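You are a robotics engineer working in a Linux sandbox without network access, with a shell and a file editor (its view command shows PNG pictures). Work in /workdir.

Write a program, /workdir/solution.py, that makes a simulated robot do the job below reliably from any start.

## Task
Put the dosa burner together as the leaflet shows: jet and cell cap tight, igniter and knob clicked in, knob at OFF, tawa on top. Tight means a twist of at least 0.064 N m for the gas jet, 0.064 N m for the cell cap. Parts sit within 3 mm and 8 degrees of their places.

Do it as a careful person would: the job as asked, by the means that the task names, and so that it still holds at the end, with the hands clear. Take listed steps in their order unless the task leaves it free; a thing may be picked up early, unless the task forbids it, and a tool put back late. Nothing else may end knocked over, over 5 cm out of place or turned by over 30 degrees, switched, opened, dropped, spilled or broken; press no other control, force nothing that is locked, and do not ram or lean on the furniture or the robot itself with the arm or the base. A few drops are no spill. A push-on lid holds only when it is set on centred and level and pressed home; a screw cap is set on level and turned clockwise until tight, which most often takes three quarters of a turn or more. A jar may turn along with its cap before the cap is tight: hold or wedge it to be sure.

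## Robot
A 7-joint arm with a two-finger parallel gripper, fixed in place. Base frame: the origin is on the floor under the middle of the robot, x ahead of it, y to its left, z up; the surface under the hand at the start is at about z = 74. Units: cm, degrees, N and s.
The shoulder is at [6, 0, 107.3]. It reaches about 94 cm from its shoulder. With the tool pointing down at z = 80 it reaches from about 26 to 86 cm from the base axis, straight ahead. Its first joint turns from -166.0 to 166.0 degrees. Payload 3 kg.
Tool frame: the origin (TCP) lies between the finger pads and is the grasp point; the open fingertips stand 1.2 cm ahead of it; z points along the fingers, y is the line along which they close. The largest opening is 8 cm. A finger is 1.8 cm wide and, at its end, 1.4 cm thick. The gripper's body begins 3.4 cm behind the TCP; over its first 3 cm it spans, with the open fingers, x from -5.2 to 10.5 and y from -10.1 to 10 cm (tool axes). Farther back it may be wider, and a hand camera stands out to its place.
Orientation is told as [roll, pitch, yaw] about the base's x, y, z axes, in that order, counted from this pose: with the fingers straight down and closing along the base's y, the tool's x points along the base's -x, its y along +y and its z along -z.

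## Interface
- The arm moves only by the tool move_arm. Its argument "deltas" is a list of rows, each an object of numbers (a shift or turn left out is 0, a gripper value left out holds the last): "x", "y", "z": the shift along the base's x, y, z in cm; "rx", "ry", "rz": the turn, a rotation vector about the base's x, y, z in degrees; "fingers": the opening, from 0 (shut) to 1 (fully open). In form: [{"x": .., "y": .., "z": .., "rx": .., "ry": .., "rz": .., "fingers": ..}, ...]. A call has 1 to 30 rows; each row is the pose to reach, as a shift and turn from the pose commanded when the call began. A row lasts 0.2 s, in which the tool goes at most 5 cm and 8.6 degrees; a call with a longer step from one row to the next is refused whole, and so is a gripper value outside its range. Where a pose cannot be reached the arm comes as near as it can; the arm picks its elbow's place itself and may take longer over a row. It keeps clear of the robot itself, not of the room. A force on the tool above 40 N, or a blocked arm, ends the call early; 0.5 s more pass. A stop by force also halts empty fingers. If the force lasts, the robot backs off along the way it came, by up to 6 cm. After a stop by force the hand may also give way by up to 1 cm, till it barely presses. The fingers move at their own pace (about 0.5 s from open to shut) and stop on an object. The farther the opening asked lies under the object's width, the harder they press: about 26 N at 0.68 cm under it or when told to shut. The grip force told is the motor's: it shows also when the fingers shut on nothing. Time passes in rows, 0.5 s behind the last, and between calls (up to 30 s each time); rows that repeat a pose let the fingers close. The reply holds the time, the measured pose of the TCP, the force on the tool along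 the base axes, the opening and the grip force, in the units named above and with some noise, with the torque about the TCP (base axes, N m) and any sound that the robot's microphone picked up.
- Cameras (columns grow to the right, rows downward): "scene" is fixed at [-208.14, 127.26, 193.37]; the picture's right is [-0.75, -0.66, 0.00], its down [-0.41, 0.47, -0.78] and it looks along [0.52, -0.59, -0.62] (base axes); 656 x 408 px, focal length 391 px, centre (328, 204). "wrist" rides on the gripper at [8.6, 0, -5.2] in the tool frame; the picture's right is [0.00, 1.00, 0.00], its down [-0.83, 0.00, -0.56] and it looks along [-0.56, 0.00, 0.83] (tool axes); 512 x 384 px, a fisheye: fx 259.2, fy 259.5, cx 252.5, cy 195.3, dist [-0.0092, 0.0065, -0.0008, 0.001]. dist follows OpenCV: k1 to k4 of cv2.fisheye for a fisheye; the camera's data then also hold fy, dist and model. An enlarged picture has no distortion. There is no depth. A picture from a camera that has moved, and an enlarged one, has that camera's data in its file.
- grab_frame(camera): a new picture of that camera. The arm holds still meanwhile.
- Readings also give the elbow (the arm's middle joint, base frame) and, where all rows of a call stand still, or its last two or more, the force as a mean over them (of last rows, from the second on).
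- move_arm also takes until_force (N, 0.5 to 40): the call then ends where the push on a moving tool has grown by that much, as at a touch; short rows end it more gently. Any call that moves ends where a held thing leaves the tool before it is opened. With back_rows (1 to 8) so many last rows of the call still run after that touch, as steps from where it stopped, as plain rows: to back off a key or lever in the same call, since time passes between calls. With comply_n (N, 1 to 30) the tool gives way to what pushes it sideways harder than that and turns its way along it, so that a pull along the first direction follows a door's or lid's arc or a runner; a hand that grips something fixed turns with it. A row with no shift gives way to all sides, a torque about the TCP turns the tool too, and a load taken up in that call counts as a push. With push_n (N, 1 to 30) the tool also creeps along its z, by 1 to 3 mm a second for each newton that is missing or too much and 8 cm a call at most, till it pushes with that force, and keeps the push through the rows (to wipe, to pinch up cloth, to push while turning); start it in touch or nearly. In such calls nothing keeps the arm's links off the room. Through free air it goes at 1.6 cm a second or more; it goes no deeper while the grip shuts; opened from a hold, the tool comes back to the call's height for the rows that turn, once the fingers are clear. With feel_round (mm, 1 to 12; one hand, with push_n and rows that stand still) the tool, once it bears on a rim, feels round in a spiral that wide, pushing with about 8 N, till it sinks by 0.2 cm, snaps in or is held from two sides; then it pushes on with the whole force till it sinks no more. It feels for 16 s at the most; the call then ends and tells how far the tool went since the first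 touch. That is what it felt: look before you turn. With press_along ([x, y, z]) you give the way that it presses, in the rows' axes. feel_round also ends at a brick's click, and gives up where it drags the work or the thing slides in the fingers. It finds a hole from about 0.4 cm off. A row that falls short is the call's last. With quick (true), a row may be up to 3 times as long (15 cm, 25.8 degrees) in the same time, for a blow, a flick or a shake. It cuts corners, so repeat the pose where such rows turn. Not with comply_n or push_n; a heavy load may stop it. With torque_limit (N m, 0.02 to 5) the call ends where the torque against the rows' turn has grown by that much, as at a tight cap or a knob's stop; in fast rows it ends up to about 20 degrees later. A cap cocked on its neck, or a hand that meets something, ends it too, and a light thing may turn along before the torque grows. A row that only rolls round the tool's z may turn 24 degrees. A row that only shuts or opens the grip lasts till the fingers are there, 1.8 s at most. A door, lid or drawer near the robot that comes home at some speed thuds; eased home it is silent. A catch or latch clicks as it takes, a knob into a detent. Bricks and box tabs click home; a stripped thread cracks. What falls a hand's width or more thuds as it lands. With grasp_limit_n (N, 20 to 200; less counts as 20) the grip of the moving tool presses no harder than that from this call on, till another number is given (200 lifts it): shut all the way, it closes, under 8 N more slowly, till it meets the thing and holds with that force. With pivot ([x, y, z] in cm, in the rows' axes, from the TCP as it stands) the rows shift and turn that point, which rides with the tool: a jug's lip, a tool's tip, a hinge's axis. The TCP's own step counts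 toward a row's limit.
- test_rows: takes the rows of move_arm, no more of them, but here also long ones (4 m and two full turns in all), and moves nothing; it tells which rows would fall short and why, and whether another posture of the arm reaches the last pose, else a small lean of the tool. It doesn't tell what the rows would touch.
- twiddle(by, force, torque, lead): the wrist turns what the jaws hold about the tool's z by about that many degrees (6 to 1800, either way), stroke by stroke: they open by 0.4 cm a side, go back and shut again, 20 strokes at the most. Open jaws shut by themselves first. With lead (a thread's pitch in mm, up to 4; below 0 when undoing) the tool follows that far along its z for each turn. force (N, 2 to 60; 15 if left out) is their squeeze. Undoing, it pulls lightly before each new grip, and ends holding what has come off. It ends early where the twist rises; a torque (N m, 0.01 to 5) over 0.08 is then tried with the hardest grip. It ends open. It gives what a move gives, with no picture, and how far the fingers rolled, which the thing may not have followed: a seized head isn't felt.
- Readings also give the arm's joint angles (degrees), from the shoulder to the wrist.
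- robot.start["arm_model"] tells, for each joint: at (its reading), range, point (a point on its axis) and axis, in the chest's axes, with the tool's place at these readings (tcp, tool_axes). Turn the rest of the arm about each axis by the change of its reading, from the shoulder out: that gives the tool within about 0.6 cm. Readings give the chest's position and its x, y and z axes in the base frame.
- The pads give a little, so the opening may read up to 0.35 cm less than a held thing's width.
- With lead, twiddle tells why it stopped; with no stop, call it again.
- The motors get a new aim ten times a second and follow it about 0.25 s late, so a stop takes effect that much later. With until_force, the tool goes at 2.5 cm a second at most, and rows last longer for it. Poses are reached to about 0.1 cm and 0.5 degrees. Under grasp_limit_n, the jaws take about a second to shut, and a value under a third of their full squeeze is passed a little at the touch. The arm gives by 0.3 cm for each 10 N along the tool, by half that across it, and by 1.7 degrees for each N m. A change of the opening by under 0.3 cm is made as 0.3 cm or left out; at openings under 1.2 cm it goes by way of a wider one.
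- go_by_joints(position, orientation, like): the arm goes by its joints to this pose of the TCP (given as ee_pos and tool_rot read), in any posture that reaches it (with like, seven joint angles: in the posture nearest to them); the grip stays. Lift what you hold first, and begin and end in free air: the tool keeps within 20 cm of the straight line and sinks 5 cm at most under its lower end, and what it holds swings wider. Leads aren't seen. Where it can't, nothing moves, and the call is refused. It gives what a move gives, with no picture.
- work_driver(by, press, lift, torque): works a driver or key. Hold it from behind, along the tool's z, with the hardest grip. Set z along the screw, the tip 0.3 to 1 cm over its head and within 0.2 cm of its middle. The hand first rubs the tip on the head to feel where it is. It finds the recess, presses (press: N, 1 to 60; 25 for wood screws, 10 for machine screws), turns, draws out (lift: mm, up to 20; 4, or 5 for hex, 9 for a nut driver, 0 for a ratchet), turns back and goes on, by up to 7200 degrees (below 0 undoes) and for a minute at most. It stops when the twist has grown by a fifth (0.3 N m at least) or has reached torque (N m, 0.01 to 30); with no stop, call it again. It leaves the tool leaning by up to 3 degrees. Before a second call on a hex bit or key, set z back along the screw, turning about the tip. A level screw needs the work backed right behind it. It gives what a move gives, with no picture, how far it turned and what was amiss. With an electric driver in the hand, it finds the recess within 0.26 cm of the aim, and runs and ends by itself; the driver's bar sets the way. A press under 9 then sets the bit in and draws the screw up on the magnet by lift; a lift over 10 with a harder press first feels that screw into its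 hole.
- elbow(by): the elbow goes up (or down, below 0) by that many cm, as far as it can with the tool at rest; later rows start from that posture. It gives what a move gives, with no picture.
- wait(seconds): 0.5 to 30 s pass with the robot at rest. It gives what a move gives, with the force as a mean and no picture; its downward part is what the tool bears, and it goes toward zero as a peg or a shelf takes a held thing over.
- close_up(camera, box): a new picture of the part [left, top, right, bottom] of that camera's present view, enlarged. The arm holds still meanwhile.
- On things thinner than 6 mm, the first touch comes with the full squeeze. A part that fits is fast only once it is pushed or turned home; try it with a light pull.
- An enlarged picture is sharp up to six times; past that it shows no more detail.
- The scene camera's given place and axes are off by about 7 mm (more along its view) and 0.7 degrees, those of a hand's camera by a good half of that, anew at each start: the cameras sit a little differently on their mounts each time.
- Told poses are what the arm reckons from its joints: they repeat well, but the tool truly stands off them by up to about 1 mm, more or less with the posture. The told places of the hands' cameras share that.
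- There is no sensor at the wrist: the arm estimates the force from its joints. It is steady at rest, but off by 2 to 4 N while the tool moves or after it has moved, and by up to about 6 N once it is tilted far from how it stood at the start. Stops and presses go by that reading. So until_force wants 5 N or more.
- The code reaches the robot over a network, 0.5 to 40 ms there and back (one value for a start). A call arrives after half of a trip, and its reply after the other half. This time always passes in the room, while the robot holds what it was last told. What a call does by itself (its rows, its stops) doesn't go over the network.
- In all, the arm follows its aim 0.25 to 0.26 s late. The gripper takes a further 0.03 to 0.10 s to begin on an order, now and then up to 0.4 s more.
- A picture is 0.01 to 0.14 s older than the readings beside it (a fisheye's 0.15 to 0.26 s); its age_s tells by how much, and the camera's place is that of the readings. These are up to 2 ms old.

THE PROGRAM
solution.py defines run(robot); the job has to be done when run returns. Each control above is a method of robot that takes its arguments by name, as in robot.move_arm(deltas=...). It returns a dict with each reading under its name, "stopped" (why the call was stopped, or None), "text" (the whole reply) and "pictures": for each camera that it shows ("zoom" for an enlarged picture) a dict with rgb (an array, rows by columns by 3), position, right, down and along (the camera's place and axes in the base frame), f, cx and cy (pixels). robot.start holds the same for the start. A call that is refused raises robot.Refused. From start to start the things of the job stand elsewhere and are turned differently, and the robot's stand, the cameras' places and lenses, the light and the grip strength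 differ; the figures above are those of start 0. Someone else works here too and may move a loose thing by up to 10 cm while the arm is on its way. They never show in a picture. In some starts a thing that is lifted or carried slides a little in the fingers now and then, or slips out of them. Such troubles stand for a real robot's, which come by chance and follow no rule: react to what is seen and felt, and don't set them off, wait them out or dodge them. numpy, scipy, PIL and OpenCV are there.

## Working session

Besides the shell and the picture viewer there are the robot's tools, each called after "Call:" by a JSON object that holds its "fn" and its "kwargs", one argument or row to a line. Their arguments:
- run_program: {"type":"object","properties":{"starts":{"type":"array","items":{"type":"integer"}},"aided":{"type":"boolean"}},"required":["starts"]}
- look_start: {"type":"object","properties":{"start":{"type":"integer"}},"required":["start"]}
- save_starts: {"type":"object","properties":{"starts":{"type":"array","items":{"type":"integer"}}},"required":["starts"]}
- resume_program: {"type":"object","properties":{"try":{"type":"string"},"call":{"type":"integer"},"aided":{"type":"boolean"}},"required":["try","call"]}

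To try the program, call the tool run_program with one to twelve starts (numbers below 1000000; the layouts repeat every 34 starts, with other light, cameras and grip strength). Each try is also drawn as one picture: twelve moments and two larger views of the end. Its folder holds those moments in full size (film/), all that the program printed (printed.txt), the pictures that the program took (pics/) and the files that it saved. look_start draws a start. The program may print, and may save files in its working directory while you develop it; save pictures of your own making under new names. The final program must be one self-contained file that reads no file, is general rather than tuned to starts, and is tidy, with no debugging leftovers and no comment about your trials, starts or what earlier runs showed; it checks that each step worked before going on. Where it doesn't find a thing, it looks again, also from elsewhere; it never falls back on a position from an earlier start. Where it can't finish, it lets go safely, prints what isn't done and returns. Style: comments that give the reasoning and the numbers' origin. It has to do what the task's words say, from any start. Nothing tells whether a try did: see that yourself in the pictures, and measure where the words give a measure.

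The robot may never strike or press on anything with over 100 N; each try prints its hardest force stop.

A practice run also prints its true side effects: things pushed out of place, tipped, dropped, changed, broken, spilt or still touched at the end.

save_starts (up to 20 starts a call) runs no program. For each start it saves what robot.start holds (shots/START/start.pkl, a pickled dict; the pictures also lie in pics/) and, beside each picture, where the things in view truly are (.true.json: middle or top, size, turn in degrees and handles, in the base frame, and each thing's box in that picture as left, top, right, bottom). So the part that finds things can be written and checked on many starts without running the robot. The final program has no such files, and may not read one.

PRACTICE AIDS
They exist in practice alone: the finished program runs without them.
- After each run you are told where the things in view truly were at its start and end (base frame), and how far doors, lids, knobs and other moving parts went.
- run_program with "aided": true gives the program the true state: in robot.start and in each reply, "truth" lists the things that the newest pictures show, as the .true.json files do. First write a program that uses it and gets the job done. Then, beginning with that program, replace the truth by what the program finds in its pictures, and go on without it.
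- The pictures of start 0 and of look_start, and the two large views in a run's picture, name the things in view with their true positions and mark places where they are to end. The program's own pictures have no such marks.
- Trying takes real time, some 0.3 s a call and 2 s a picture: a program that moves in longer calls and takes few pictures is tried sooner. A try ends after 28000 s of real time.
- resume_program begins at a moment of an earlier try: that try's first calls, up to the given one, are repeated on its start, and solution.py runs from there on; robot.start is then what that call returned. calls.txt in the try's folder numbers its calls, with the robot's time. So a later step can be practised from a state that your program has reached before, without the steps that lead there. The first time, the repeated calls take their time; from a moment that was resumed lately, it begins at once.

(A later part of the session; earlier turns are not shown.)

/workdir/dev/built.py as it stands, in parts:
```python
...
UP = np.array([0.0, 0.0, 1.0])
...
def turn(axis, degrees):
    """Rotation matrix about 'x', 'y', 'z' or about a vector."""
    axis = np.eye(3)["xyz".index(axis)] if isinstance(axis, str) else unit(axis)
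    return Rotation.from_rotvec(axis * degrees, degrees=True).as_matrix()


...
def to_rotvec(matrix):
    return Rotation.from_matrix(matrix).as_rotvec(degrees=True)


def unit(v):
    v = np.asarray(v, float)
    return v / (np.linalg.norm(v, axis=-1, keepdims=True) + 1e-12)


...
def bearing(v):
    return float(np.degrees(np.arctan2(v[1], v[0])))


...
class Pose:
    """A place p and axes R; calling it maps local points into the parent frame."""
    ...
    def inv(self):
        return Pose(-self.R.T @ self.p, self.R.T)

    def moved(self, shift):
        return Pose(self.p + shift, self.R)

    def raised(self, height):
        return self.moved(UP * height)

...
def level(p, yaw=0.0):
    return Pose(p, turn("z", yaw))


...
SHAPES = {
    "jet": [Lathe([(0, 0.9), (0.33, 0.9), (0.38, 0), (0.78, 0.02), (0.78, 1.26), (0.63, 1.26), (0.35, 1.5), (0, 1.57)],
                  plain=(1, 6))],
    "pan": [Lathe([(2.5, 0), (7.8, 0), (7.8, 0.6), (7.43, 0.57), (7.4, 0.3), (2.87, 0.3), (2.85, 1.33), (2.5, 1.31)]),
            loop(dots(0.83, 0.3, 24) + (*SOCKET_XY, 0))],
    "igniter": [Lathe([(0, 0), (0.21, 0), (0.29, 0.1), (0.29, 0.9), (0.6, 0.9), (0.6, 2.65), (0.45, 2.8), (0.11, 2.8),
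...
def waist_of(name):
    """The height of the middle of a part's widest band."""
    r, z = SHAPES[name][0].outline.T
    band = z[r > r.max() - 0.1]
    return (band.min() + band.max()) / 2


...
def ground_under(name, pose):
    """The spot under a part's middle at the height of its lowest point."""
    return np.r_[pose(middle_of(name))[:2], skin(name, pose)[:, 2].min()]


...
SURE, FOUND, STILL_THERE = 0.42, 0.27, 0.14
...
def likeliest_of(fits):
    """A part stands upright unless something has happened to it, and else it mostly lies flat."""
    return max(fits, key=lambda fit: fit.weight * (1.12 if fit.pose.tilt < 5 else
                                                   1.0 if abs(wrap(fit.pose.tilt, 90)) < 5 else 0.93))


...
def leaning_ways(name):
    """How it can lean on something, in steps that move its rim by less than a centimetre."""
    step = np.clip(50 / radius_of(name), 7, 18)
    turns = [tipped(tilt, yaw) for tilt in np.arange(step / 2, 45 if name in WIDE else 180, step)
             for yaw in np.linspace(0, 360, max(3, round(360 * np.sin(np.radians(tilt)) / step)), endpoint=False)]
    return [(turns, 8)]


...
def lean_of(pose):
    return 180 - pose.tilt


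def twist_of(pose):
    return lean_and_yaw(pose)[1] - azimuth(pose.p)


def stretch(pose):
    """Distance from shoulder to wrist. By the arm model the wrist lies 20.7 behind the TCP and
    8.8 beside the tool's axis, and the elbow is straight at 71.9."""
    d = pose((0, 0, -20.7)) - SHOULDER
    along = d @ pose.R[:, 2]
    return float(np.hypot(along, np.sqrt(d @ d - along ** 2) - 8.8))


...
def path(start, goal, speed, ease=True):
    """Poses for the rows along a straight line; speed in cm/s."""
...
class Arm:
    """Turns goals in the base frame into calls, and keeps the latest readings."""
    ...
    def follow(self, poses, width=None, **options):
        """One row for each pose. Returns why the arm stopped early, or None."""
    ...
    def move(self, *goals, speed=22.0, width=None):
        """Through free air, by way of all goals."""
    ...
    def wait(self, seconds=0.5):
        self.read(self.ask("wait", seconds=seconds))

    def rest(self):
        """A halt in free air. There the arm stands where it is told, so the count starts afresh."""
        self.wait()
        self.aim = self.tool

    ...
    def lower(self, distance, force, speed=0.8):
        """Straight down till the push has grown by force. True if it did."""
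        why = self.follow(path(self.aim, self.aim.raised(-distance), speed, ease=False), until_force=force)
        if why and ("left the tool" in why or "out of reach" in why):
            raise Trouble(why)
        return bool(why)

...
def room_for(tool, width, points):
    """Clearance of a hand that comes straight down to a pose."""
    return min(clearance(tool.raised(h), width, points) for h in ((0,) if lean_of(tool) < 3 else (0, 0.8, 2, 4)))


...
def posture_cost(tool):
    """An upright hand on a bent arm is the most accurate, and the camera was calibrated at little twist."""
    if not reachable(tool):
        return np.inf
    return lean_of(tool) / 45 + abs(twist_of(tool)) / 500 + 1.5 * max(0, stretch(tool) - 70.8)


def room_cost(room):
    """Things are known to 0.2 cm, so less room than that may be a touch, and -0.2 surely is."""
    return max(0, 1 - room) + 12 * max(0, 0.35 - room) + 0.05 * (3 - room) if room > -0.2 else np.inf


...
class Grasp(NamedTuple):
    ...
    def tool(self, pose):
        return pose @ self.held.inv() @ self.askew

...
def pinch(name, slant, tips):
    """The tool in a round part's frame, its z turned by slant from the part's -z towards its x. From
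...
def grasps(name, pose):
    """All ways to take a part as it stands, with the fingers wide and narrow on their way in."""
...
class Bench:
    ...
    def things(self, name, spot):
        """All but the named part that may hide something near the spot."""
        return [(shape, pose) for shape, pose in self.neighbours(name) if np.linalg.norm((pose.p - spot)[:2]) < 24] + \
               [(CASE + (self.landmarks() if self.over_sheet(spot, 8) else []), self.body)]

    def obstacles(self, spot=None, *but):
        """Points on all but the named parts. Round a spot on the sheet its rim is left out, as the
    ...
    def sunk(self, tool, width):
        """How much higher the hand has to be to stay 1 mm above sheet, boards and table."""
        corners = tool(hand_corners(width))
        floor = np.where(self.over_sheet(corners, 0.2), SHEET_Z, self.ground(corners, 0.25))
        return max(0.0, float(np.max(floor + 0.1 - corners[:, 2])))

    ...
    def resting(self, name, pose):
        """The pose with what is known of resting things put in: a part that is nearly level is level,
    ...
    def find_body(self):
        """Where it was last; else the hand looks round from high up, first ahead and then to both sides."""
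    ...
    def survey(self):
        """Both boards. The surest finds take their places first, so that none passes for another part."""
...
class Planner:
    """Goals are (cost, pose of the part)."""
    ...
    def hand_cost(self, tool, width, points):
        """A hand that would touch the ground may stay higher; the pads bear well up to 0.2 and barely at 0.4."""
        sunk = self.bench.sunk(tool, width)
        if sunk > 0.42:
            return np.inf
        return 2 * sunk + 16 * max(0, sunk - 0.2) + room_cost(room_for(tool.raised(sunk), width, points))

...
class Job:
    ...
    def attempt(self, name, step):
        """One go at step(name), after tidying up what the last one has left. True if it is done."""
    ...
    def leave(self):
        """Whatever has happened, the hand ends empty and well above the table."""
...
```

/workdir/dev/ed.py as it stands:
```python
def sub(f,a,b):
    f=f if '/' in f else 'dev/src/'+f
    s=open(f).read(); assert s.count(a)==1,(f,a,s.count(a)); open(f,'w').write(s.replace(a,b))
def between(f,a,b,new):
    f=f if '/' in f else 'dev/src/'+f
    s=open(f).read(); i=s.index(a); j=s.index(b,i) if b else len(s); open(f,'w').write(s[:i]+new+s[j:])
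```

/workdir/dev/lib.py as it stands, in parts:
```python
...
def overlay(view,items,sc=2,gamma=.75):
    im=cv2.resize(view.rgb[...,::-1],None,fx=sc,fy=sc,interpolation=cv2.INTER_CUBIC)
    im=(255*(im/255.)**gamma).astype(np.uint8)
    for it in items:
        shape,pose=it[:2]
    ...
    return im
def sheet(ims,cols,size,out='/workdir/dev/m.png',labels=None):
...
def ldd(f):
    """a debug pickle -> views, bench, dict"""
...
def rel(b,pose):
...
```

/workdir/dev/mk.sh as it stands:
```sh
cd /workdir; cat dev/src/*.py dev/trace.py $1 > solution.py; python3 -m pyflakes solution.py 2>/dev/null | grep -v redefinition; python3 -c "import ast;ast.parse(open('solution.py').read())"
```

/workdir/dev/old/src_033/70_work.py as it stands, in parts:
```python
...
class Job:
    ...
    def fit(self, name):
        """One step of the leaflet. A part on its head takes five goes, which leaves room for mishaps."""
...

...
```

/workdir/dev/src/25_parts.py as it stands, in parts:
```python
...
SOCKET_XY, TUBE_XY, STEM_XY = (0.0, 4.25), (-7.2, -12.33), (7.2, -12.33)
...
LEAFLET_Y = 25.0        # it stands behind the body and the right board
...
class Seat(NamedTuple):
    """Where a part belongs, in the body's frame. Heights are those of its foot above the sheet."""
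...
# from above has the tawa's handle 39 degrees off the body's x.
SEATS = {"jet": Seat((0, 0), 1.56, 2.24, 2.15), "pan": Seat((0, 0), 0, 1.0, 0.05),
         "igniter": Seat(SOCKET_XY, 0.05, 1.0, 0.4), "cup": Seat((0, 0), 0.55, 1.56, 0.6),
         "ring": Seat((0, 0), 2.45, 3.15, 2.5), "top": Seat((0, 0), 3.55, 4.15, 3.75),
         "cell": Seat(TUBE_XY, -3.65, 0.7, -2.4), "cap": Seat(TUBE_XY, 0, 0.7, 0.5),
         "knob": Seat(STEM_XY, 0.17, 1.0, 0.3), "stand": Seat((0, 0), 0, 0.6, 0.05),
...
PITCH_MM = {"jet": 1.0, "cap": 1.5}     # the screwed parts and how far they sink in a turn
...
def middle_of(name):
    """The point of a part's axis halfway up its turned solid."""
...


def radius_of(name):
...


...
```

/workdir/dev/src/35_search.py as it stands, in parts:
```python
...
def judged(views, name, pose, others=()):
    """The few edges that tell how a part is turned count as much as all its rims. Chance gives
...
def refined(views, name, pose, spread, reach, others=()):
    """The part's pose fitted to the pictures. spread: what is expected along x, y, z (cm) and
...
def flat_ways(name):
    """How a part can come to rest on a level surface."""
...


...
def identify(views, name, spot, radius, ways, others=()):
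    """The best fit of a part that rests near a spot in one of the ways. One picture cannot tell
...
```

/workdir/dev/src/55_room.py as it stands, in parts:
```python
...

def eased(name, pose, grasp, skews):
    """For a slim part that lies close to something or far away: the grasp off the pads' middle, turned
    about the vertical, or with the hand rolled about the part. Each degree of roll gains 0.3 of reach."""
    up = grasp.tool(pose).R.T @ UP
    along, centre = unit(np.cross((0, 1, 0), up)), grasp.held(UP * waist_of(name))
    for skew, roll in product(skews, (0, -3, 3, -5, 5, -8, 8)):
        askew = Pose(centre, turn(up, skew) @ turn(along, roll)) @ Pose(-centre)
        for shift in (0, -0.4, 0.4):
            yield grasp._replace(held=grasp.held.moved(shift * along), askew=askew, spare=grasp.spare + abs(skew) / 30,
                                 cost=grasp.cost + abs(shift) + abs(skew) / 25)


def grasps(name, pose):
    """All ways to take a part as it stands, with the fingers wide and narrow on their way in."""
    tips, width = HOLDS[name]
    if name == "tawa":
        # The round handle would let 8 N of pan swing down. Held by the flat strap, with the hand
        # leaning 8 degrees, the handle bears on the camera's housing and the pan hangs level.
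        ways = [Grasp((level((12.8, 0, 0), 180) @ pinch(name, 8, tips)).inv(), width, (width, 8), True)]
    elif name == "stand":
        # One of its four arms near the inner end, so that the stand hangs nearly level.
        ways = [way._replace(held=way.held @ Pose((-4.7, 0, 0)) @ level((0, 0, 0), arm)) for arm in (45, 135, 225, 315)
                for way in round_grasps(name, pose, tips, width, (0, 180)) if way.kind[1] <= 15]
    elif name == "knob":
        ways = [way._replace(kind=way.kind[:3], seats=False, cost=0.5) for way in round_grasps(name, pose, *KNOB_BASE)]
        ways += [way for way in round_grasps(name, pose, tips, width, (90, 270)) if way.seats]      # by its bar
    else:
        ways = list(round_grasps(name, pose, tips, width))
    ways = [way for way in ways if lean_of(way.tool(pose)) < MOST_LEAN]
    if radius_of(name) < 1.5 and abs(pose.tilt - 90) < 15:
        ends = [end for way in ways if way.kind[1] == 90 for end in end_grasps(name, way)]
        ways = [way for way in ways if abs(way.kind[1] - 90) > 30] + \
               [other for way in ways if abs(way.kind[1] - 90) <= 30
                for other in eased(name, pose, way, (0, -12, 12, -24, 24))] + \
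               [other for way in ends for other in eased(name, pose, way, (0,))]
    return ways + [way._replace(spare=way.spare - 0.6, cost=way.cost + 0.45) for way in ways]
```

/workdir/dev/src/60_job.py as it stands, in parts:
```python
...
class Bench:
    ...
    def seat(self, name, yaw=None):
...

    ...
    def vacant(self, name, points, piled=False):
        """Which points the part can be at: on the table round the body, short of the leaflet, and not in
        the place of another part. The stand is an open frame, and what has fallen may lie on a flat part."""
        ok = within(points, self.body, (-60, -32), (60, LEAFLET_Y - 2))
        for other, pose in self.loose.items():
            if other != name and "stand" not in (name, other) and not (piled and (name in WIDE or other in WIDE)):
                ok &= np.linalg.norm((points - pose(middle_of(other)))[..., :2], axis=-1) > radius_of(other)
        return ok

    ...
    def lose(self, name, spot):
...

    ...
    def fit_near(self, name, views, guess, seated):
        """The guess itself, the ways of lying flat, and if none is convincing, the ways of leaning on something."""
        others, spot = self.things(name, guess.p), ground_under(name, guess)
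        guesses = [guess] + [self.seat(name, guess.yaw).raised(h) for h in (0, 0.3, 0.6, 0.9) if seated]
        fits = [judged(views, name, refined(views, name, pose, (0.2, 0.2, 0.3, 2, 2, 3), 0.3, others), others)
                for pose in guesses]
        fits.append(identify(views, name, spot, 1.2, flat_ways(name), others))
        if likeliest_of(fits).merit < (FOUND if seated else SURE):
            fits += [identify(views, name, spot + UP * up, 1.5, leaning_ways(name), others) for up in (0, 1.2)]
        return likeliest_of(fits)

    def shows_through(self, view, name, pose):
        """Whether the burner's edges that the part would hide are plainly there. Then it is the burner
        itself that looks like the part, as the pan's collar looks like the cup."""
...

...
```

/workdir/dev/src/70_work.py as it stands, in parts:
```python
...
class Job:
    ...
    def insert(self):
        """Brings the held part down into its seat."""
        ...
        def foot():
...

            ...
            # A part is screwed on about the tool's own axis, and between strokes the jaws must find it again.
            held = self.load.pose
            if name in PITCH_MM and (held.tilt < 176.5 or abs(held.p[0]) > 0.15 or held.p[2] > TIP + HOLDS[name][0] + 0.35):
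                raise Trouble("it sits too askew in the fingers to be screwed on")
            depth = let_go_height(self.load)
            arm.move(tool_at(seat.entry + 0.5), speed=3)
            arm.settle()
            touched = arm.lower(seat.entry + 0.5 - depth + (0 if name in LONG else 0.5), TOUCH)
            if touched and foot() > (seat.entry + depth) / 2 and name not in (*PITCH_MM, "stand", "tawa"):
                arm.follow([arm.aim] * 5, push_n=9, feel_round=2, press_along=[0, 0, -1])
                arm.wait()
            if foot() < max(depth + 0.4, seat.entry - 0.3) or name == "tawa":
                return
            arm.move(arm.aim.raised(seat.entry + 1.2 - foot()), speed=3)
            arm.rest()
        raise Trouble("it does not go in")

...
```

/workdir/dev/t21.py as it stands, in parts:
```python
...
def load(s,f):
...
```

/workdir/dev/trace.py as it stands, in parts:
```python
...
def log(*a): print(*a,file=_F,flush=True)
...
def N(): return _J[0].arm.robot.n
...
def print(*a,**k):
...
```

```bash
cd /workdir && sed -n 1,150p dev/src/35_search.py; cat dev/lib.py; grep -h "grasp\|lower\|exam" runs/035_start9/trace.txt runs/035_start43/trace.txt | cut -c1-200
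```

```text
# ---------------------------------------------------------------- finding things

# Merits: a part at its true pose reaches 0.3 to 0.8, another thing 0.25 at best, a bare surface 0.1.
SURE, FOUND, STILL_THERE = 0.42, 0.27, 0.14


def likeness(colours, colour):
    """1 for the colour itself, falling off gently, so that a highlight or a shadow still counts."""
    off = (colours - colour[:3]) / np.array([colour[3], colour[3], colour[4]])
    return 1 / (1 + 0.5 * np.sum(off ** 2, axis=-1)) ** 2


def plan_view(view, z, cell):
    """A grid in the level plane at height z and the colours seen there; nan where it is out of sight."""
    eye, look = view.camera.p, view.camera.R[:, 2]
    height = eye[2] - z
    middle = eye + 0.5 * height * look
    steps = np.arange(-1.4 * height, 1.4 * height, cell)
    x, y = np.meshgrid(middle[0] + steps, middle[1] + steps)
    grid = np.dstack([x, y, 0 * x + z])
    return grid, np.where(view.shows(grid)[..., None], view.colours(grid), np.nan)


def mean_over(image, figure):
    """The mean of a likeness over a figure laid round each cell. What is out of sight counts for little."""
    image = np.nan_to_num(image, nan=0.15).astype(np.float32)
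    return cv2.filter2D(image, -1, (figure / figure.sum()).astype(np.float32), borderType=cv2.BORDER_REPLICATE)


def peaks(score, apart, count):
    """Grid indices of the highest scores, each apart cells from all higher ones."""
    score, found = score.copy(), []
    rows, cols = np.indices(score.shape)
    while len(found) < count and score.max() > 0.02:
        found.append(np.unravel_index(np.argmax(score), score.shape))
        score[np.hypot(rows - found[-1][0], cols - found[-1][1]) < apart] = 0
    return found


def patches(view, name, floor, grounds, allowed, count):
    """Contrast and spot, on the plane at height floor, of the patches that have the part's
    colour and one of the grounds' colours round them."""
    inner, outer, height = PATCH[name]
    cell = max(0.15, min(outer / 8, 0.25))
    grid, colours = plan_view(view, floor + height, cell)
    gap = 1.2 if name in LONG else 0.4      # a long part sticks out of its patch
    k = np.arange(-int((outer + gap + 1) / cell), int((outer + gap + 1) / cell) + 1) * cell
    r = np.hypot(*np.meshgrid(k, k))
    off = np.maximum(r - outer, inner - r)
    halo = (off > gap) & (off < gap + 1)
    image = likeness(colours, PAINT[name][0][0])
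    ground = np.max([likeness(colours, colour) for colour in grounds], axis=0)
    score = (mean_over(image, off <= 0) - mean_over(image, halo)) * mean_over(ground, halo) * allowed(grid)
    return [(score[i], grid[i] - UP * height) for i in peaks(score, max(2.5, outer) / cell, count)]


def rectangles(view, z, colour, half, yaws, count):
    """Poses of the likeliest level rectangles of this colour and half size."""
    cell = 0.5
    grid, colours = plan_view(view, z, cell)
    image = likeness(colours, colour)
    reach = int((np.hypot(*half) + 4) / cell)
    x, y = np.meshgrid(*[np.arange(-reach, reach + 1) * cell] * 2)
    scores = []
    for c, s in zip(np.cos(np.radians(yaws)), np.sin(np.radians(yaws))):
        off = np.maximum(np.abs(c * x + s * y) - half[0], np.abs(c * y - s * x) - half[1])
        scores.append(mean_over(image, (off < 0) & (off > -6)) - mean_over(image, (off > 0) & (off < 3)))
    best = yaws[np.argmax(scores, axis=0)]
    return [level(grid[i], best[i]) for i in peaks(np.max(scores, axis=0), 12 / cell, count)]


def best_shift(view, shape, pose, radius, cell, others=()):
    """Slides a shape about in the level plane. Returns its best edge score and that pose."""
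    points, tangents = seen_edges(view, shape, pose, others, spacing=3 * cell)
    if len(points) < 6:
        return 0.0, pose
    normal = normals_in(view, pose, points, tangents)[1]
    k = np.arange(-round(radius / cell), round(radius / cell) + 1) * cell
    shifts = np.array([(x, y, 0) for x in k for y in k])
    uv = view.project(pose(points) + shifts[:, None])
    dx, dy = view.slopes(0.6 * cell * view.pixels_per_cm(pose.p))
    step = np.linalg.norm(view.sample(dx, uv) * normal[:, :1] + view.sample(dy, uv) * normal[:, 1:], axis=-1)
    score = np.sum(step / (step + 2 * EDGE_STEP), axis=1) / (len(points) + 3)     # a few points prove little
    return float(score.max()), pose.moved(shifts[np.argmax(score)])


def colour_fit(view, name, pose, others=()):
    """How like the part's colours the picture is where this pose puts them. Marks on its top
    count only while that is up."""
    fits = []
    for colour, points in PAINT[name][:None if pose.tilt < 50 else 1]:
        own = [([solid], pose) for solid in SHAPES[name][1:] if not solid.holds(points).any()]
        points = pose(points)
        points = points[view.shows(points) & ~covered(view.camera.p, points, [*own, *others])]
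        fits.append(likeness(view.colours(points), colour).mean() if len(points) else 0.3)
    return float(np.sqrt(np.prod(fits) ** (1 / len(fits))))


class Fit(NamedTuple):
    merit: float        # 0 to 1: how well edges and colours agree with the part at this pose
    weight: float       # for choosing between poses: one that explains more edges weighs more
    pose: Pose


def judged(views, name, pose, others=()):
    """The few edges that tell how a part is turned count as much as all its rims. Chance gives
    an edge 0.1, and its scatter falls with the root of the edges' number."""
    shape, fits = SHAPES[name], []
    for view in views:
        edges, count = support(view, shape[:1], pose, [(shape[1:], pose), *others] if shape[1:] else others)
        if shape[1:]:
            marks, seen = support(view, shape[1:], pose, [(shape[:1], pose), *others])
            edges, count = np.sqrt(edges * (marks if seen >= 8 else 0.7 * edges)), count + seen
        fits.append(np.array([edges, max(edges - 0.1, 0) * np.sqrt(count)]) * colour_fit(view, name, pose, others))
    return Fit(*map(float, np.mean(fits, axis=0)), pose)


def best_of(fits):
    return max(fits, key=lambda fit: fit.weight)


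def likeliest_of(fits):
    """A part stands upright unless something has happened to it, and else it mostly lies flat."""
    return max(fits, key=lambda fit: fit.weight * (1.12 if fit.pose.tilt < 5 else
                                                   1.0 if abs(wrap(fit.pose.tilt, 90)) < 5 else 0.93))


def refined(views, name, pose, spread, reach, others=()):
    """The part's pose fitted to the pictures. spread: what is expected along x, y, z (cm) and
    about them (degrees); reach: how far from the first pose its edges are looked for."""
    pivot = middle_of(name)
    step = adjust(lambda x: [(view, SHAPES[name], nudged(pose, x, pivot), others) for view in views],
                  np.maximum(spread, 1e-4), reach * NARROWING)
    return nudged(pose, step, pivot)


def plain_ways(name):
    """How a part is laid out: upright, and a long one also on its side. Each family of turns comes
    with how many of it deserve a closer look, since a part's two ends may look much alike."""
    return flat_ways(name)[:2 if name in LONG else 1]


def flat_ways(name):
    """How a part can come to rest on a level surface."""
    ways = [([Pose()], 1), ([tipped(90, yaw) for yaw in range(0, 360, 15)], 3), ([tipped(180, 0)], 1)]
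    return ways[:1 if name in WIDE else 2 if name in LONG else 3]


import glob,pickle,sys,types
_src=''.join(open(f).read() for f in sorted(glob.glob('/workdir/dev/src/*.py')))
import os
if not os.path.exists('/workdir/dev/built.py') or open('/workdir/dev/built.py').read()!=_src:
    with open(f'/workdir/dev/built{os.getpid()}.tmp','w') as _f: _f.write(_src)
    os.replace(f'/workdir/dev/built{os.getpid()}.tmp','/workdir/dev/built.py')
from built import *
np.set_printoptions(suppress=True,linewidth=170,precision=3)
def ld(f): return pickle.load(open(f,'rb'))
def overlay(view,items,sc=2,gamma=.75):
    im=cv2.resize(view.rgb[...,::-1],None,fx=sc,fy=sc,interpolation=cv2.INTER_CUBIC)
    im=(255*(im/255.)**gamma).astype(np.uint8)
    for it in items:
        shape,pose=it[:2]
        P,_=seen_edges(view,shape,pose,it[2] if len(it)>2 else ())
        for u,v in (view.project(pose(P))+.5)*sc-.5: cv2.circle(im,(int(round(u)),int(round(v))),1,(0,255,0),-1)
    return im
def sheet(ims,cols,size,out='/workdir/dev/m.png',labels=None):
    L=[]
    for k,i in enumerate(ims):
        i=cv2.resize(i,(size,int(size*i.shape[0]/i.shape[1])),interpolation=cv2.INTER_AREA)
        if labels: cv2.putText(i,str(labels[k]),(3,13),0,.45,(0,255,255),1)
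        L.append(i)
    h=max(i.shape[0] for i in L); L=[np.pad(i,((0,h-i.shape[0]),(0,0),(0,0))) for i in L]
    while len(L)%cols: L.append(np.zeros_like(L[0]))
    cv2.imwrite(out,np.vstack([np.hstack(L[i:i+cols]) for i in range(0,len(L),cols)]))
def true_pose(t):
    n=t['name'].split()[-1]; z=t['foot_top_z'][0]
    P=level((*t['centre'][:2],z),t['yaw'])
    if n=='tawa': P=P@Pose((-6.6,0,0))
    if n=='body': P=level(P((0,1.42,SHEET_Z-z)),t['yaw'])
    if n=='igniter' and t['tilt']>45: P=level(t['centre'],t['yaw'])@Pose((0,0,0),turn('y',-90))@Pose((0,0,-1.7))
    return P
def ldview(f,mount=np.zeros(6)):
    p=ld(f); return View(p['pic'],p.get('mount',mount),Pose(*p['tool']),p['width'])
class FakeArm: pass
def ldd(f):
    """a debug pickle -> views, bench, dict"""
    d=ld(f); vs=[View(dict(v['pic'],rgb=cv2.imdecode(v['pic']['rgb'],1)),d['mount'],Pose(*v['tool']),v['width'],d['tint']) for v in d.get('views',[d])]
    a=FakeArm(); a.mount=d['mount']; a.tint=d['tint']; a.manages=lambda t:True; b=Bench(a); b.body=Pose(*d['body']); b.doubtful=False
    for k in ('loose','fitted','holders'): setattr(b,k,{n:Pose(*x) for n,x in d[k].items()})
    b.boards=[(Pose(*p),h) for p,h in d['boards']] if 'boards' in d else [(b.body@Pose((x,-2,0)),h) for x,h in BOARDS]
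    d['pose']=d['pose'] and Pose(*d['pose']); d['held']=d['held'] and Pose(*d['held'])
    return vs,b,d
def rel(b,pose):
    q=b.body.inv()@pose; return f'{q.p.round(2)} tilt {q.tilt:.1f} yaw {q.yaw if not 45<q.tilt<135 else foot_bearing(q):.1f}'
51 exam igniter [-15.23  10.75  -5.7 ] tilt 89.3 yaw -92.3 m 0.55 w 6.4 T [-15.2  12.5  -6.2] 90 -90 twist 3 cpu 4 
      grasp 3.4 (-5, 0) askew [5. 0. 0.] twist 74 lean 7 open 4.7 cost 1.3 room -0.01 sunk 0.36 SPOT cpu 1
69   lower True [ -0.69 -10.66   0.72] tilt 90.2 yaw 111.5 twist -72 lean 0
80 exam igniter [ -0.8  -10.98   0.57] tilt 90.4 yaw 113.1 m 0.60 w 6.1 T [ -0.2 -12.5  -0.2] 90 -157 twist 3 cpu 0 
49 exam igniter [-15.22  10.67  -5.6 ] tilt 89.7 yaw -92.3 m 0.45 w 5.5 T [-15.2  12.4  -6.2] 90 -90 twist 2 cpu 4 
      grasp 3.4 (-5, 0) askew [5. 0. 0.] twist 74 lean 7 open 4.7 cost 1.3 room -0.02 sunk 0.36 SPOT cpu 1
67   lower True [ -0.56 -10.77   0.76] tilt 90.1 yaw 111.5 twist -72 lean 0
78 exam igniter [ -0.33 -10.8    0.57] tilt 90.3 yaw 105.1 m 0.54 w 5.5 T [  0.1 -12.5  -0.2] 90 -165 twist 3 cpu 0 
```

```bash
cd /workdir/dev && cat > t33.py <<'E'
from lib import *
vs,b,d=ldd('../runs/036_start77/d069_exam_igniter.pkl')
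name='igniter'; pose=b.resting(name,d['pose']); P=Planner(b)
print(rel(b,pose))
for without in (None,'stand'):
    pts=b.obstacles(pose.p,name,without); rows=[]
    for g in grasps(name,pose):
        t=g.tool(pose); s=b.sunk(t,g.opening)
        if s>0.6 or stretch(t)>72.5 or not -100<twist_of(t)<200: continue
        r=room_for(t.raised(s),g.opening,pts)
        rows.append((g.cost+posture_cost(t)+P.hand_cost(t,g.opening,pts),g.kind,to_rotvec(g.askew.R).round(0),round(twist_of(t)),round(lean_of(t)),round(stretch(t),1),round(s,2),round(r,2),round(g.opening,1),g.held.p.round(1)))
    rows.sort(key=lambda r:r[0])
    print(without)
    for r in rows[:8]: print('  %.1f'%r[0],*r[1:])
    rows=[r for r in rows if r[6]<0.15]; rows.sort(key=lambda r:r[5]-3*min(r[7],.3))
    print(' low sunk')
    for r in rows[:8]: print('  %.1f'%r[0],*r[1:])
E
python3 t33.py
cat > t34.py <<'E'
from lib import *
vs,b,d=ldd('../runs/036_start77/d051_exam_igniter.pkl')
name='igniter'; pose=d['pose']; others=b.things(name,pose.p)
f=judged(vs,name,pose,others); print(rel(b,pose),f[:2])
f=identify(vs,name,ground_under(name,b.loose[name]),1.2,flat_ways(name),others); print(rel(b,f.pose),f[:2], rel(b,b.loose[name]))
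tr=ldd('../runs/036_start77/d069_exam_igniter.pkl')[2]['pose']; tr=b.resting(name,tr)
p=refined(vs,name,tr,(.2,.2,.3,2,2,3),.3,others); print(rel(b,p),judged(vs,name,p,others)[:2])
p=refined(vs,name,tr,(.2,.2,.05,.5,.5,3),.3,others); print(rel(b,p),judged(vs,name,p,others)[:2])
sheet([overlay(v,[(SHAPES[name],q)],1) for q in (pose,p) for v in vs],4,480)
E
python3 t34.py; sed -n 150,200p src/35_search.py
```

```text
[-15.24  10.73  -5.67] tilt 90.0 yaw -92.5
None
  6.7 (np.float64(3.4), -5, 0) [5. 0. 0.] 74 7 71.3 0.36 0.34 4.7 [-0.1  1.7  0.8]
  7.0 (np.float64(3.4), -5, 0) [5. 0. 0.] 74 7 71.3 0.34 0.31 4.1 [-0.1  1.7  0.8]
  7.1 (np.float64(3.4), -5, 0) [5. 0. 0.] 74 7 71.5 0.36 0.37 4.7 [0.3 1.7 0.8]
  7.1 (np.float64(3.4), -5, 0) [5. 0. 0.] 74 7 71.5 0.34 0.35 4.1 [0.3 1.7 0.8]
  7.2 (np.float64(3.4), -9, 0) [5. 0. 1.] 74 10 71.6 0.36 0.61 4.7 [-0.5  1.7  0.8]
  7.2 (np.float64(3.4), -9, 0) [5. 0. 1.] 74 10 71.6 0.34 0.58 4.1 [-0.5  1.7  0.8]
  8.3 (np.float64(3.4), -5, 0) [5. 0. 0.] 74 7 71.2 0.36 0.23 4.7 [-0.5  1.7  0.7]
  8.4 (np.float64(3.4), -5, 0) [5. 0. 0.] 74 7 71.2 0.34 0.22 4.1 [-0.5  1.7  0.7]
 low sunk
stand
  6.7 (np.float64(3.4), -5, 0) [5. 0. 0.] 74 7 71.3 0.36 0.34 4.7 [-0.1  1.7  0.8]
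  7.0 (np.float64(3.4), -5, 0) [5. 0. 0.] 74 7 71.3 0.34 0.31 4.1 [-0.1  1.7  0.8]
  7.1 (np.float64(3.4), -5, 0) [5. 0. 0.] 74 7 71.5 0.36 0.37 4.7 [0.3 1.7 0.8]
  7.1 (np.float64(3.4), -5, 0) [5. 0. 0.] 74 7 71.5 0.34 0.35 4.1 [0.3 1.7 0.8]
  7.2 (np.float64(3.4), -9, 0) [5. 0. 1.] 74 10 71.6 0.36 0.61 4.7 [-0.5  1.7  0.8]
  7.2 (np.float64(3.4), -9, 0) [5. 0. 1.] 74 10 71.6 0.34 0.58 4.1 [-0.5  1.7  0.8]
  8.3 (np.float64(3.4), -5, 0) [5. 0. 0.] 74 7 71.2 0.36 0.23 4.7 [-0.5  1.7  0.7]
  8.4 (np.float64(3.4), -5, 0) [5. 0. 0.] 74 7 71.2 0.34 0.22 4.1 [-0.5  1.7  0.7]
 low sunk
[-15.14  10.82  -5.45] tilt 96.2 yaw -89.9 (0.4372008399873478, 4.977993580413937)
[-15.51  11.16  -6.22] tilt 85.4 yaw -94.1 (0.33086526619705214, 3.488854639088755) [-15.14  11.59  -6.68] tilt 90.0 yaw -100.2
[-15.21  10.71  -5.62] tilt 89.4 yaw -92.4 (0.5823670360095041, 7.14356304115843)
[-15.21  10.71  -5.61] tilt 89.6 yaw -92.4 (0.5811490064331817, 7.127460428130616)

def leaning_ways(name):
    """How it can lean on something, in steps that move its rim by less than a centimetre."""
    step = np.clip(50 / radius_of(name), 7, 18)
    turns = [tipped(tilt, yaw) for tilt in np.arange(step / 2, 45 if name in WIDE else 180, step)
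             for yaw in np.linspace(0, 360, max(3, round(360 * np.sin(np.radians(tilt)) / step)), endpoint=False)]
    return [(turns, 8)]


def unlike_best(view, name, tried, axis, apart, count):
    """Of (edge score, pose) the count best poses in which that axis points degrees apart."""
    kept = []
    for _, pose in sorted(tried, key=lambda t: -t[0] * colour_fit(view, name, t[1])):
        if len(kept) < count and all(angle_between(pose.R[:, axis], other.R[:, axis]) > apart for other in kept):
            kept.append(pose)
    return kept


def identify(views, name, spot, radius, ways, others=()):
    """The best fit of a part that rests near a spot in one of the ways. One picture cannot tell
    higher from nearer, so only a second one frees the height and the tilt."""
    view, shape, fits = views[0], SHAPES[name], []
    cell = max(0.08, 1.4 / view.pixels_per_cm(spot), radius / 15)
    spread = (0.3, 0.3, 0.3, 4, 4, 5) if views[1:] else (0.3, 0.3, 0.1, 0, 0, 5)
    for turns, count in ways:
        tried = [best_shift(view, shape[:1], stood(name, pose, spot), radius, cell, others) for pose in turns]
        poses = unlike_best(view, name, tried, 2, 10 if count > 3 else 50, count)
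        if name in PERIOD:
            spins = [level((0, 0, 0), yaw) for yaw in np.arange(0, *PERIOD[name])]
            poses = [spun for pose in poses for spun in unlike_best(
                view, name, [best_shift(view, shape[1:], pose @ spin, cell, cell, [(shape[:1], pose)]) for spin in spins],
                0, 100, 2)]
        fits += [judged(views, name, refined(views, name, pose, spread, 4 * cell if views[1:] else 2.5 * cell, others),
                        others) for pose in poses]
    return likeliest_of(fits)


def in_hand(view, name, held):
    """The pose of a held part in the tool frame, or None. The pads fix it across the fingers,
    but it may have slid down between them or swung about the line that joins them."""
    def fitted(guess, spread, reach):
        step = adjust(lambda x: [(view, SHAPES[name], view.tool @ nudged(guess, x, guess.inv().p), ())],
                      spread, reach * NARROWING)
        return judged([view], name, view.tool @ nudged(guess, step, guess.inv().p))

    firm = fitted(held, (0.05, 0.03, 0.2, 0.3, 1.5, 1.0), 0.2)
    down = view.tool.R.T @ -UP
    slid = best_of(fitted(Pose(down * slide, turn("y", swing)) @ held, (0.1, 0.03, 0.2, 0.3, 4, 2), 0.3)
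                   for slide, swing in [(s, 0) for s in (0.3, 0.6, 0.9, 1.3)] + [(0.2, s) for s in (-20, -10, 10, 20)])
    best = slid if slid.merit > 1.2 * firm.merit and slid.weight > 1.1 * firm.weight else firm
    return view.tool.inv() @ best.pose if best.merit > STILL_THERE else None
```

View /workdir/dev/m.png

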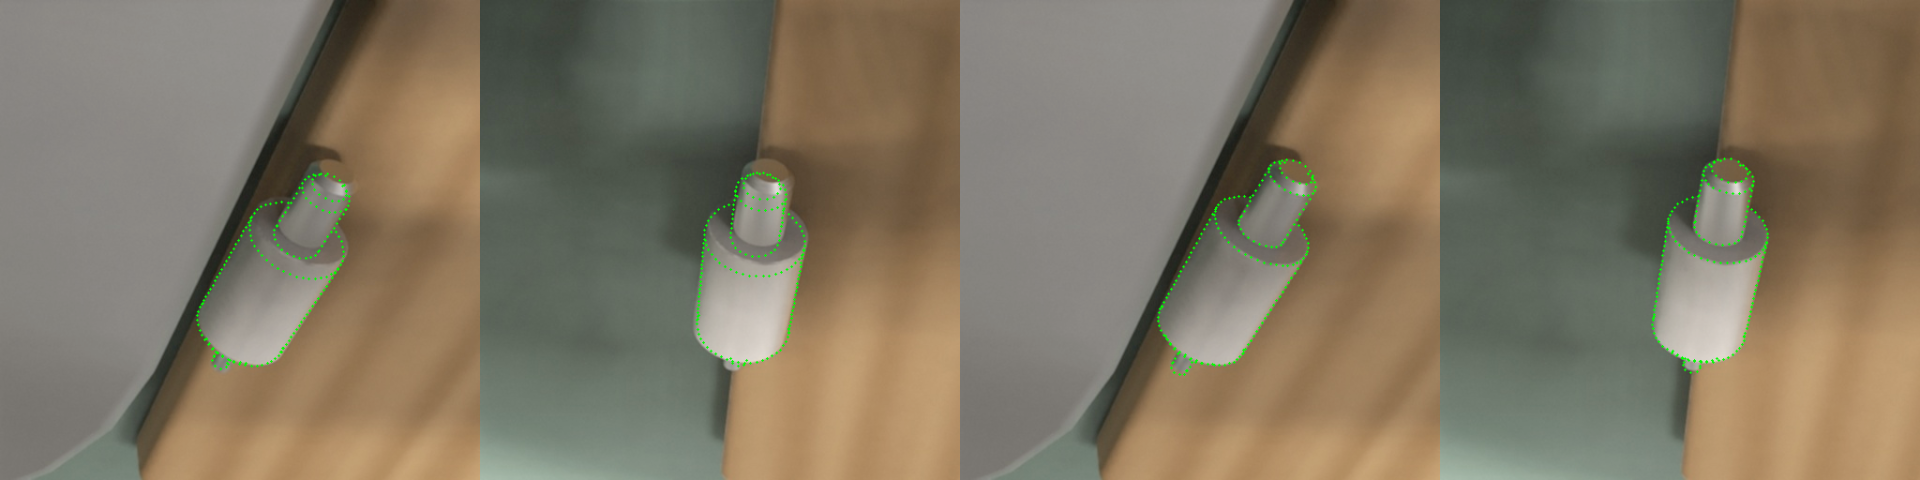

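```bash
cd /workdir/dev && cat > t35.py <<'E'
from lib import *
vs,b,d=ldd('../runs/036_start77/d069_exam_igniter.pkl')
name='igniter'; pose=b.resting(name,d['pose']); P=Planner(b)
pts=b.obstacles(pose.p,name); rows=[]; pts2=b.obstacles(pose.p,name,'stand')
spin=bearing(pose.R.T@-UP)
for slant in range(66,118,4):
  for flip in (0,180):
    held=(level((0,0,0),spin)@pinch(name,slant,1.3)@level((0,0,0),flip)).inv()
    g0=Grasp(held,1.08,(1.08,slant,flip),False)
    up=g0.tool(pose).R.T@UP; along,centre=unit(np.cross((0,1,0),up)),held(UP*waist_of(name))
    for skew in range(-42,43,6):
      for roll in (0,-3,3,-6,6):
        for shift in (0,-.4,.4,-.8,.8):
            g=g0._replace(held=held.moved(shift*along),askew=Pose(centre,turn(up,skew)@turn(along,roll))@Pose(-centre),spare=1.0+abs(skew)/30)
            t=g.tool(pose)
            if stretch(t)>71.6 or not -112<twist_of(t)<203: continue
            s=b.sunk(t,g.opening)
            if s>.35: continue
            r=room_for(t.raised(s),g.opening,pts2)
            rows.append((abs(skew)/25+abs(shift)+2*s+16*max(0,s-.2)+room_cost(r),slant,flip,skew,roll,shift,round(twist_of(t)),round(stretch(t),1),round(s,2),round(r,2),round(room_for(t.raised(s),g.opening,pts),2)))
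rows.sort()
for r in rows[:25]: print('%.1f'%r[0],*r[1:])
E
python3 t35.py
```

```text
6.2 94 180 12 3 0 176 71.3 0.16 -0.01 -0.01
7.0 94 180 12 6 0 177 71.4 0.31 0.09 0.09
7.1 98 180 12 6 0.4 177 70.5 0.31 0.11 0.11
7.6 98 180 12 6 0.8 177 70.8 0.31 0.1 0.1
8.6 98 0 6 -6 -0.8 -9 71.1 0.3 -0.01 -0.01
8.6 98 180 6 6 0.8 171 71.1 0.3 -0.01 -0.01
8.7 90 0 30 -3 0.8 14 71.6 0.18 -0.07 -0.07
8.7 90 0 24 -6 0.8 8 71.6 0.33 0.08 0.08
8.7 98 180 6 3 0.8 171 70.9 0.16 -0.16 -0.16
10.5 102 180 12 6 0.8 177 69.6 0.31 -0.12 -0.12
10.7 90 0 30 -6 0.8 14 71.4 0.34 -0.04 -0.04
inf 94 180 12 3 -0.4 176 70.9 0.16 -0.33 -0.33
inf 94 180 12 6 -0.4 176 71.0 0.31 -0.3 -0.3
inf 98 180 12 6 -0.4 177 69.7 0.31 -0.65 -0.65
inf 98 180 12 6 0 177 70.1 0.31 -0.27 -0.27
inf 102 180 12 6 0 177 68.9 0.31 -0.63 -0.63
inf 102 180 12 6 0.4 177 69.2 0.31 -0.25 -0.25
inf 106 180 12 6 0.4 177 68.1 0.31 -0.62 -0.62
```

```bash
cd /workdir && cp -r dev/src dev/old/src_036 && cat > /tmp/e1.py <<'E'
import sys; sys.path.insert(0,'dev')
from ed import *
# grasps
between('55_room.py','def eased(name, pose, grasp, skews):','def grasps(name, pose):','''def eased(name, pose, grasp, skews, leans, cost_of_roll):
    """For a slim part that lies close to something or far away: the grasp off the pads' middle, turned
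    about the vertical, leaning a little more or less, or with the hand rolled so that one finger
    is the lower. Each degree of lean or roll gains 0.3 of reach."""
    up = grasp.tool(pose).R.T @ UP
    along, centre = unit(np.cross((0, 1, 0), up)), grasp.held(UP * waist_of(name))
    for skew, lean, roll in product(skews, leans, (0, -3, 3, -5, 5, -8, 8)):
        askew = Pose(centre, turn(up, skew) @ turn(along, roll)) @ Pose(-centre)
        held = Pose(centre, turn("y", lean)) @ Pose(-centre) @ grasp.held
        for shift in (0, -0.4, 0.4):
            yield grasp._replace(held=held.moved(shift * along), askew=askew, spare=grasp.spare + abs(skew) / 30,
                                 cost=grasp.cost + abs(shift) + abs(skew) / 25 + abs(lean) / 10 + cost_of_roll * abs(roll))


''')
sub('55_room.py','''                for other in eased(name, pose, way, (0, -12, 12, -24, 24))] + \\
               [other for way in ends for other in eased(name, pose, way, (0,))]''','''                for other in eased(name, pose, way, (0, -12, 12, -24, 24), (0, -5, 5), 0)] + \\
               [other for way in ends for other in eased(name, pose, way, (0,), (0,), 0.6)]    # a high pad misses its end''')
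# fitting
sub('60_job.py','''        if likeliest_of(fits).merit < (FOUND if seated else SURE):
            fits += [identify(views, name, spot + UP * up, 1.5, leaning_ways(name), others) for up in (0, 1.2)]
        return likeliest_of(fits)''','''        if likeliest_of(fits).merit < (FOUND if seated else SURE):
            fits += [identify(views, name, spot + UP * up, 1.5, leaning_ways(name), others) for up in (0, 1.2)]
        found = ground_under(name, likeliest_of(fits).pose)
        if abs(found[2] - spot[2]) > 0.3:       # a search at the wrong height ends near the pose, not at it
            fits.append(identify(views, name, found, 0.8, flat_ways(name), others))
        return likeliest_of(fits)''')
sub('60_job.py','''        if fit.merit < STILL_THERE if seated and expected else \\
                fit.merit < FOUND or self.shows_through(views[0], name, fit.pose):
            self.lose(name, guess.p)
            return None''','''        if seated and expected:
            there = fit.merit > STILL_THERE
        else:
            there = fit.merit > FOUND and not self.shows_through(views[0], name, fit.pose) and \\
                (expected or self.vacant(name, fit.pose(middle_of(name)), piled=True))
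        if not there:
            self.lose(name, guess.p)
            return None''')
sub('60_job.py','(60, LEAFLET_Y - 2))','(60, LEAFLET_Y - 3.5))')
sub('60_job.py','''axis=-1) > radius_of(other)
''','''axis=-1) > radius_of(other) + 0.3
''')
sub('25_parts.py','Seat((0, 0), 1.56, 2.24, 2.15)','Seat((0, 0), 1.56, 2.24, 1.85)')
sub('25_parts.py','Seat(TUBE_XY, 0, 0.7, 0.5)','Seat(TUBE_XY, 0, 0.7, 0.45)')
between('70_work.py','''            if touched and foot() > (seat.entry + depth) / 2''','''            arm.move(arm.aim.raised(seat.entry + 1.2 - foot()), speed=3)''','''            # A thread starts too little below its rim for the height to tell, so a screwed part always feels round.
            if touched and (name in PITCH_MM or foot() > (seat.entry + depth) / 2 and name not in ("stand", "tawa")):
                arm.follow([arm.aim] * 5, push_n=9, feel_round=2, press_along=[0, 0, -1])
                arm.wait()
            if foot() < max(depth + (0.15 if name in PITCH_MM else 0.4), seat.entry - 0.3) or name == "tawa":
                return
''')
E
python3 /tmp/e1.py && cat dev/ed.py && sed -n '/def insert/,/does not go in/p' dev/src/70_work.py | tail -18 && cd dev && python3 t33.py | head -11 && cat > t34.py <<'E'
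from lib import *
vs,b,d=ldd('../runs/036_start77/d051_exam_igniter.pkl')
f=b.fit_near('igniter',vs,b.loose['igniter'],False); print(rel(b,f.pose),f[:2])
E
python3 t34.py; cat t28.py
```

```text
def sub(f,a,b):
    f=f if '/' in f else 'dev/src/'+f
    s=open(f).read(); assert s.count(a)==1,(f,a,s.count(a)); open(f,'w').write(s.replace(a,b))
def between(f,a,b,new):
    f=f if '/' in f else 'dev/src/'+f
    s=open(f).read(); i=s.index(a); j=s.index(b,i) if b else len(s); open(f,'w').write(s[:i]+new+s[j:])
                self.sight_in()
            # A part is screwed on about the tool's own axis, and between strokes the jaws must find it again.
            held = self.load.pose
            if name in PITCH_MM and (held.tilt < 176.5 or abs(held.p[0]) > 0.15 or held.p[2] > TIP + HOLDS[name][0] + 0.35):
                raise Trouble("it sits too askew in the fingers to be screwed on")
            depth = let_go_height(self.load)
            arm.move(tool_at(seat.entry + 0.5), speed=3)
            arm.settle()
            touched = arm.lower(seat.entry + 0.5 - depth + (0 if name in LONG else 0.5), TOUCH)
            # A thread starts too little below its rim for the height to tell, so a screwed part always feels round.
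            if touched and (name in PITCH_MM or foot() > (seat.entry + depth) / 2 and name not in ("stand", "tawa")):
                arm.follow([arm.aim] * 5, push_n=9, feel_round=2, press_along=[0, 0, -1])
                arm.wait()
            if foot() < max(depth + (0.15 if name in PITCH_MM else 0.4), seat.entry - 0.3) or name == "tawa":
                return
            arm.move(arm.aim.raised(seat.entry + 1.2 - foot()), speed=3)
            arm.rest()
        raise Trouble("it does not go in")
[-15.24  10.73  -5.67] tilt 90.0 yaw -92.5
None
  8.0 (1.08, 90, 180, 0) [ -5.   1. -12.] 176 8 71.5 0.37 0.28 2.9 [-2.2 -0.   0.5]
  8.3 (1.08, 90, 180, 0) [ -5.   1. -12.] 176 8 71.5 0.34 0.25 2.3 [-2.2 -0.   0.5]
  8.7 (1.08, 90, 180, 0) [ -3.   0. -12.] 176 6 71.4 0.27 0.08 2.9 [-2.2 -0.   0.5]
  9.1 (1.08, 90, 180, 0) [ -3.   0. -12.] 176 6 71.4 0.25 0.06 2.3 [-2.2 -0.   0.5]
  9.7 (np.float64(3.4), -5, 0) [5. 0. 0.] 74 7 71.3 0.36 0.34 4.7 [-0.1  1.7  0.8]
  9.8 (1.08, 90, 180, 0) [ -3.   0. -12.] 176 6 71.0 0.3 -0.03 2.9 [-1.8 -0.   0.5]
  9.9 (1.08, 90, 180, 0) [ -3.   0. -12.] 176 6 71.0 0.28 -0.03 2.3 [-1.8 -0.   0.5]
  10.0 (np.float64(3.4), -5, 0) [5. 0. 0.] 74 7 71.3 0.34 0.31 4.1 [-0.1  1.7  0.8]
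 low sunk
[-15.21  10.71  -5.62] tilt 89.4 yaw -92.4 (0.5823903384269242, 7.147558860931243)
import sys,glob,time; sys.path.insert(0,'dev'); from lib import *
from t25 import explain
for s in sys.argv[1:]:
    f=sorted(glob.glob(f'runs/{s}/d*_exam_igniter.pkl'))[0]
    vs,b,d=ldd(f); pose=b.resting('igniter',d['pose'])
    print(s,rel(b,pose),'stand',rel(b,b.loose['stand']),'holder',b.body.inv()(b.holders['igniter'].p) if 'igniter' in b.holders else None,'dist',np.hypot(*pose.p[:2]))
    P=Planner(b)
    for it in range(3):
        t=time.time()
        try: g,ts,bl=P.plan('igniter',pose,True)
        except Trouble as e: print('   ',e); break
        if g:
            tl=g.tool(pose); print(f'   grasp {g.kind[:3]} cost {g.cost:.2f} askew {to_rotvec(g.askew.R).round(0)} twist {twist_of(tl):.0f} lean {lean_of(tl):.0f} stretch {stretch(tl):.1f} open {g.opening:.1f} room {room_for(tl,g.opening,b.obstacles(pose.p,"igniter")):.2f} sunk {b.sunk(tl,g.opening):.2f}',ts,bl,f'{time.time()-t:.1f}s')
        else: print('   no grasp',bl,f'{time.time()-t:.1f}s')
        if not bl: break
        t=time.time(); P.cleared.append(bl); bp=b.resting(bl,b.loose[bl]); goals=P.parkings(bl,bp,pose.p)
        c,g2,_=P.best_grasp(bl,bp,lambda load,_:(P.best_goal(load,goals)[0]+4,False))
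        if not g2: print('   cannot move',len(goals)); break
        c2,goal=P.best_goal(Load(bl,g2.held,g2.width),goals); print('   move',bl,rel(b,bp),'->',rel(b,goal),round(c,2),round(c2,2),f'{time.time()-t:.1f}s'); b.loose[bl]=goal
```

```bash
cd /workdir && cat > dev/x_jet.py <<'E'
_fo=Arm.follow
def _f(s,poses,width=None,**o):
    t0=s.tool; r=_fo(s,poses,width,**o)
    if 'feel_round' in o:
        s.wait(); L=_J[0].load; log(N(),'  FEEL',L.name,'moved (tool axes)',t0.inv()(s.tool.p),to_rotvec(t0.R.T@s.tool.R),rel(s.tool@L.pose),r)
    return r
Arm.follow=_f
_ins=Job.insert
def _i(s):
    if s.load.name in PITCH_MM:
        for _ in range(2):
            _ins(s); s.arm.move(s.arm.aim.raised(3),speed=3); s.arm.rest()
    _ins(s)
Job.insert=_i
def _run(robot):
    job=Job(robot); b=job.bench; b.find_body(); b.survey()
    while job.goes['igniter']<4:
        if job.attempt('igniter',job.secure): break
    for n in ('jet','cap'):
        for _ in range(4):
            if job.attempt(n,job.advance): break
    job.leave()
E
bash dev/mk.sh dev/x_jet.py
```

```text
(no output)
```

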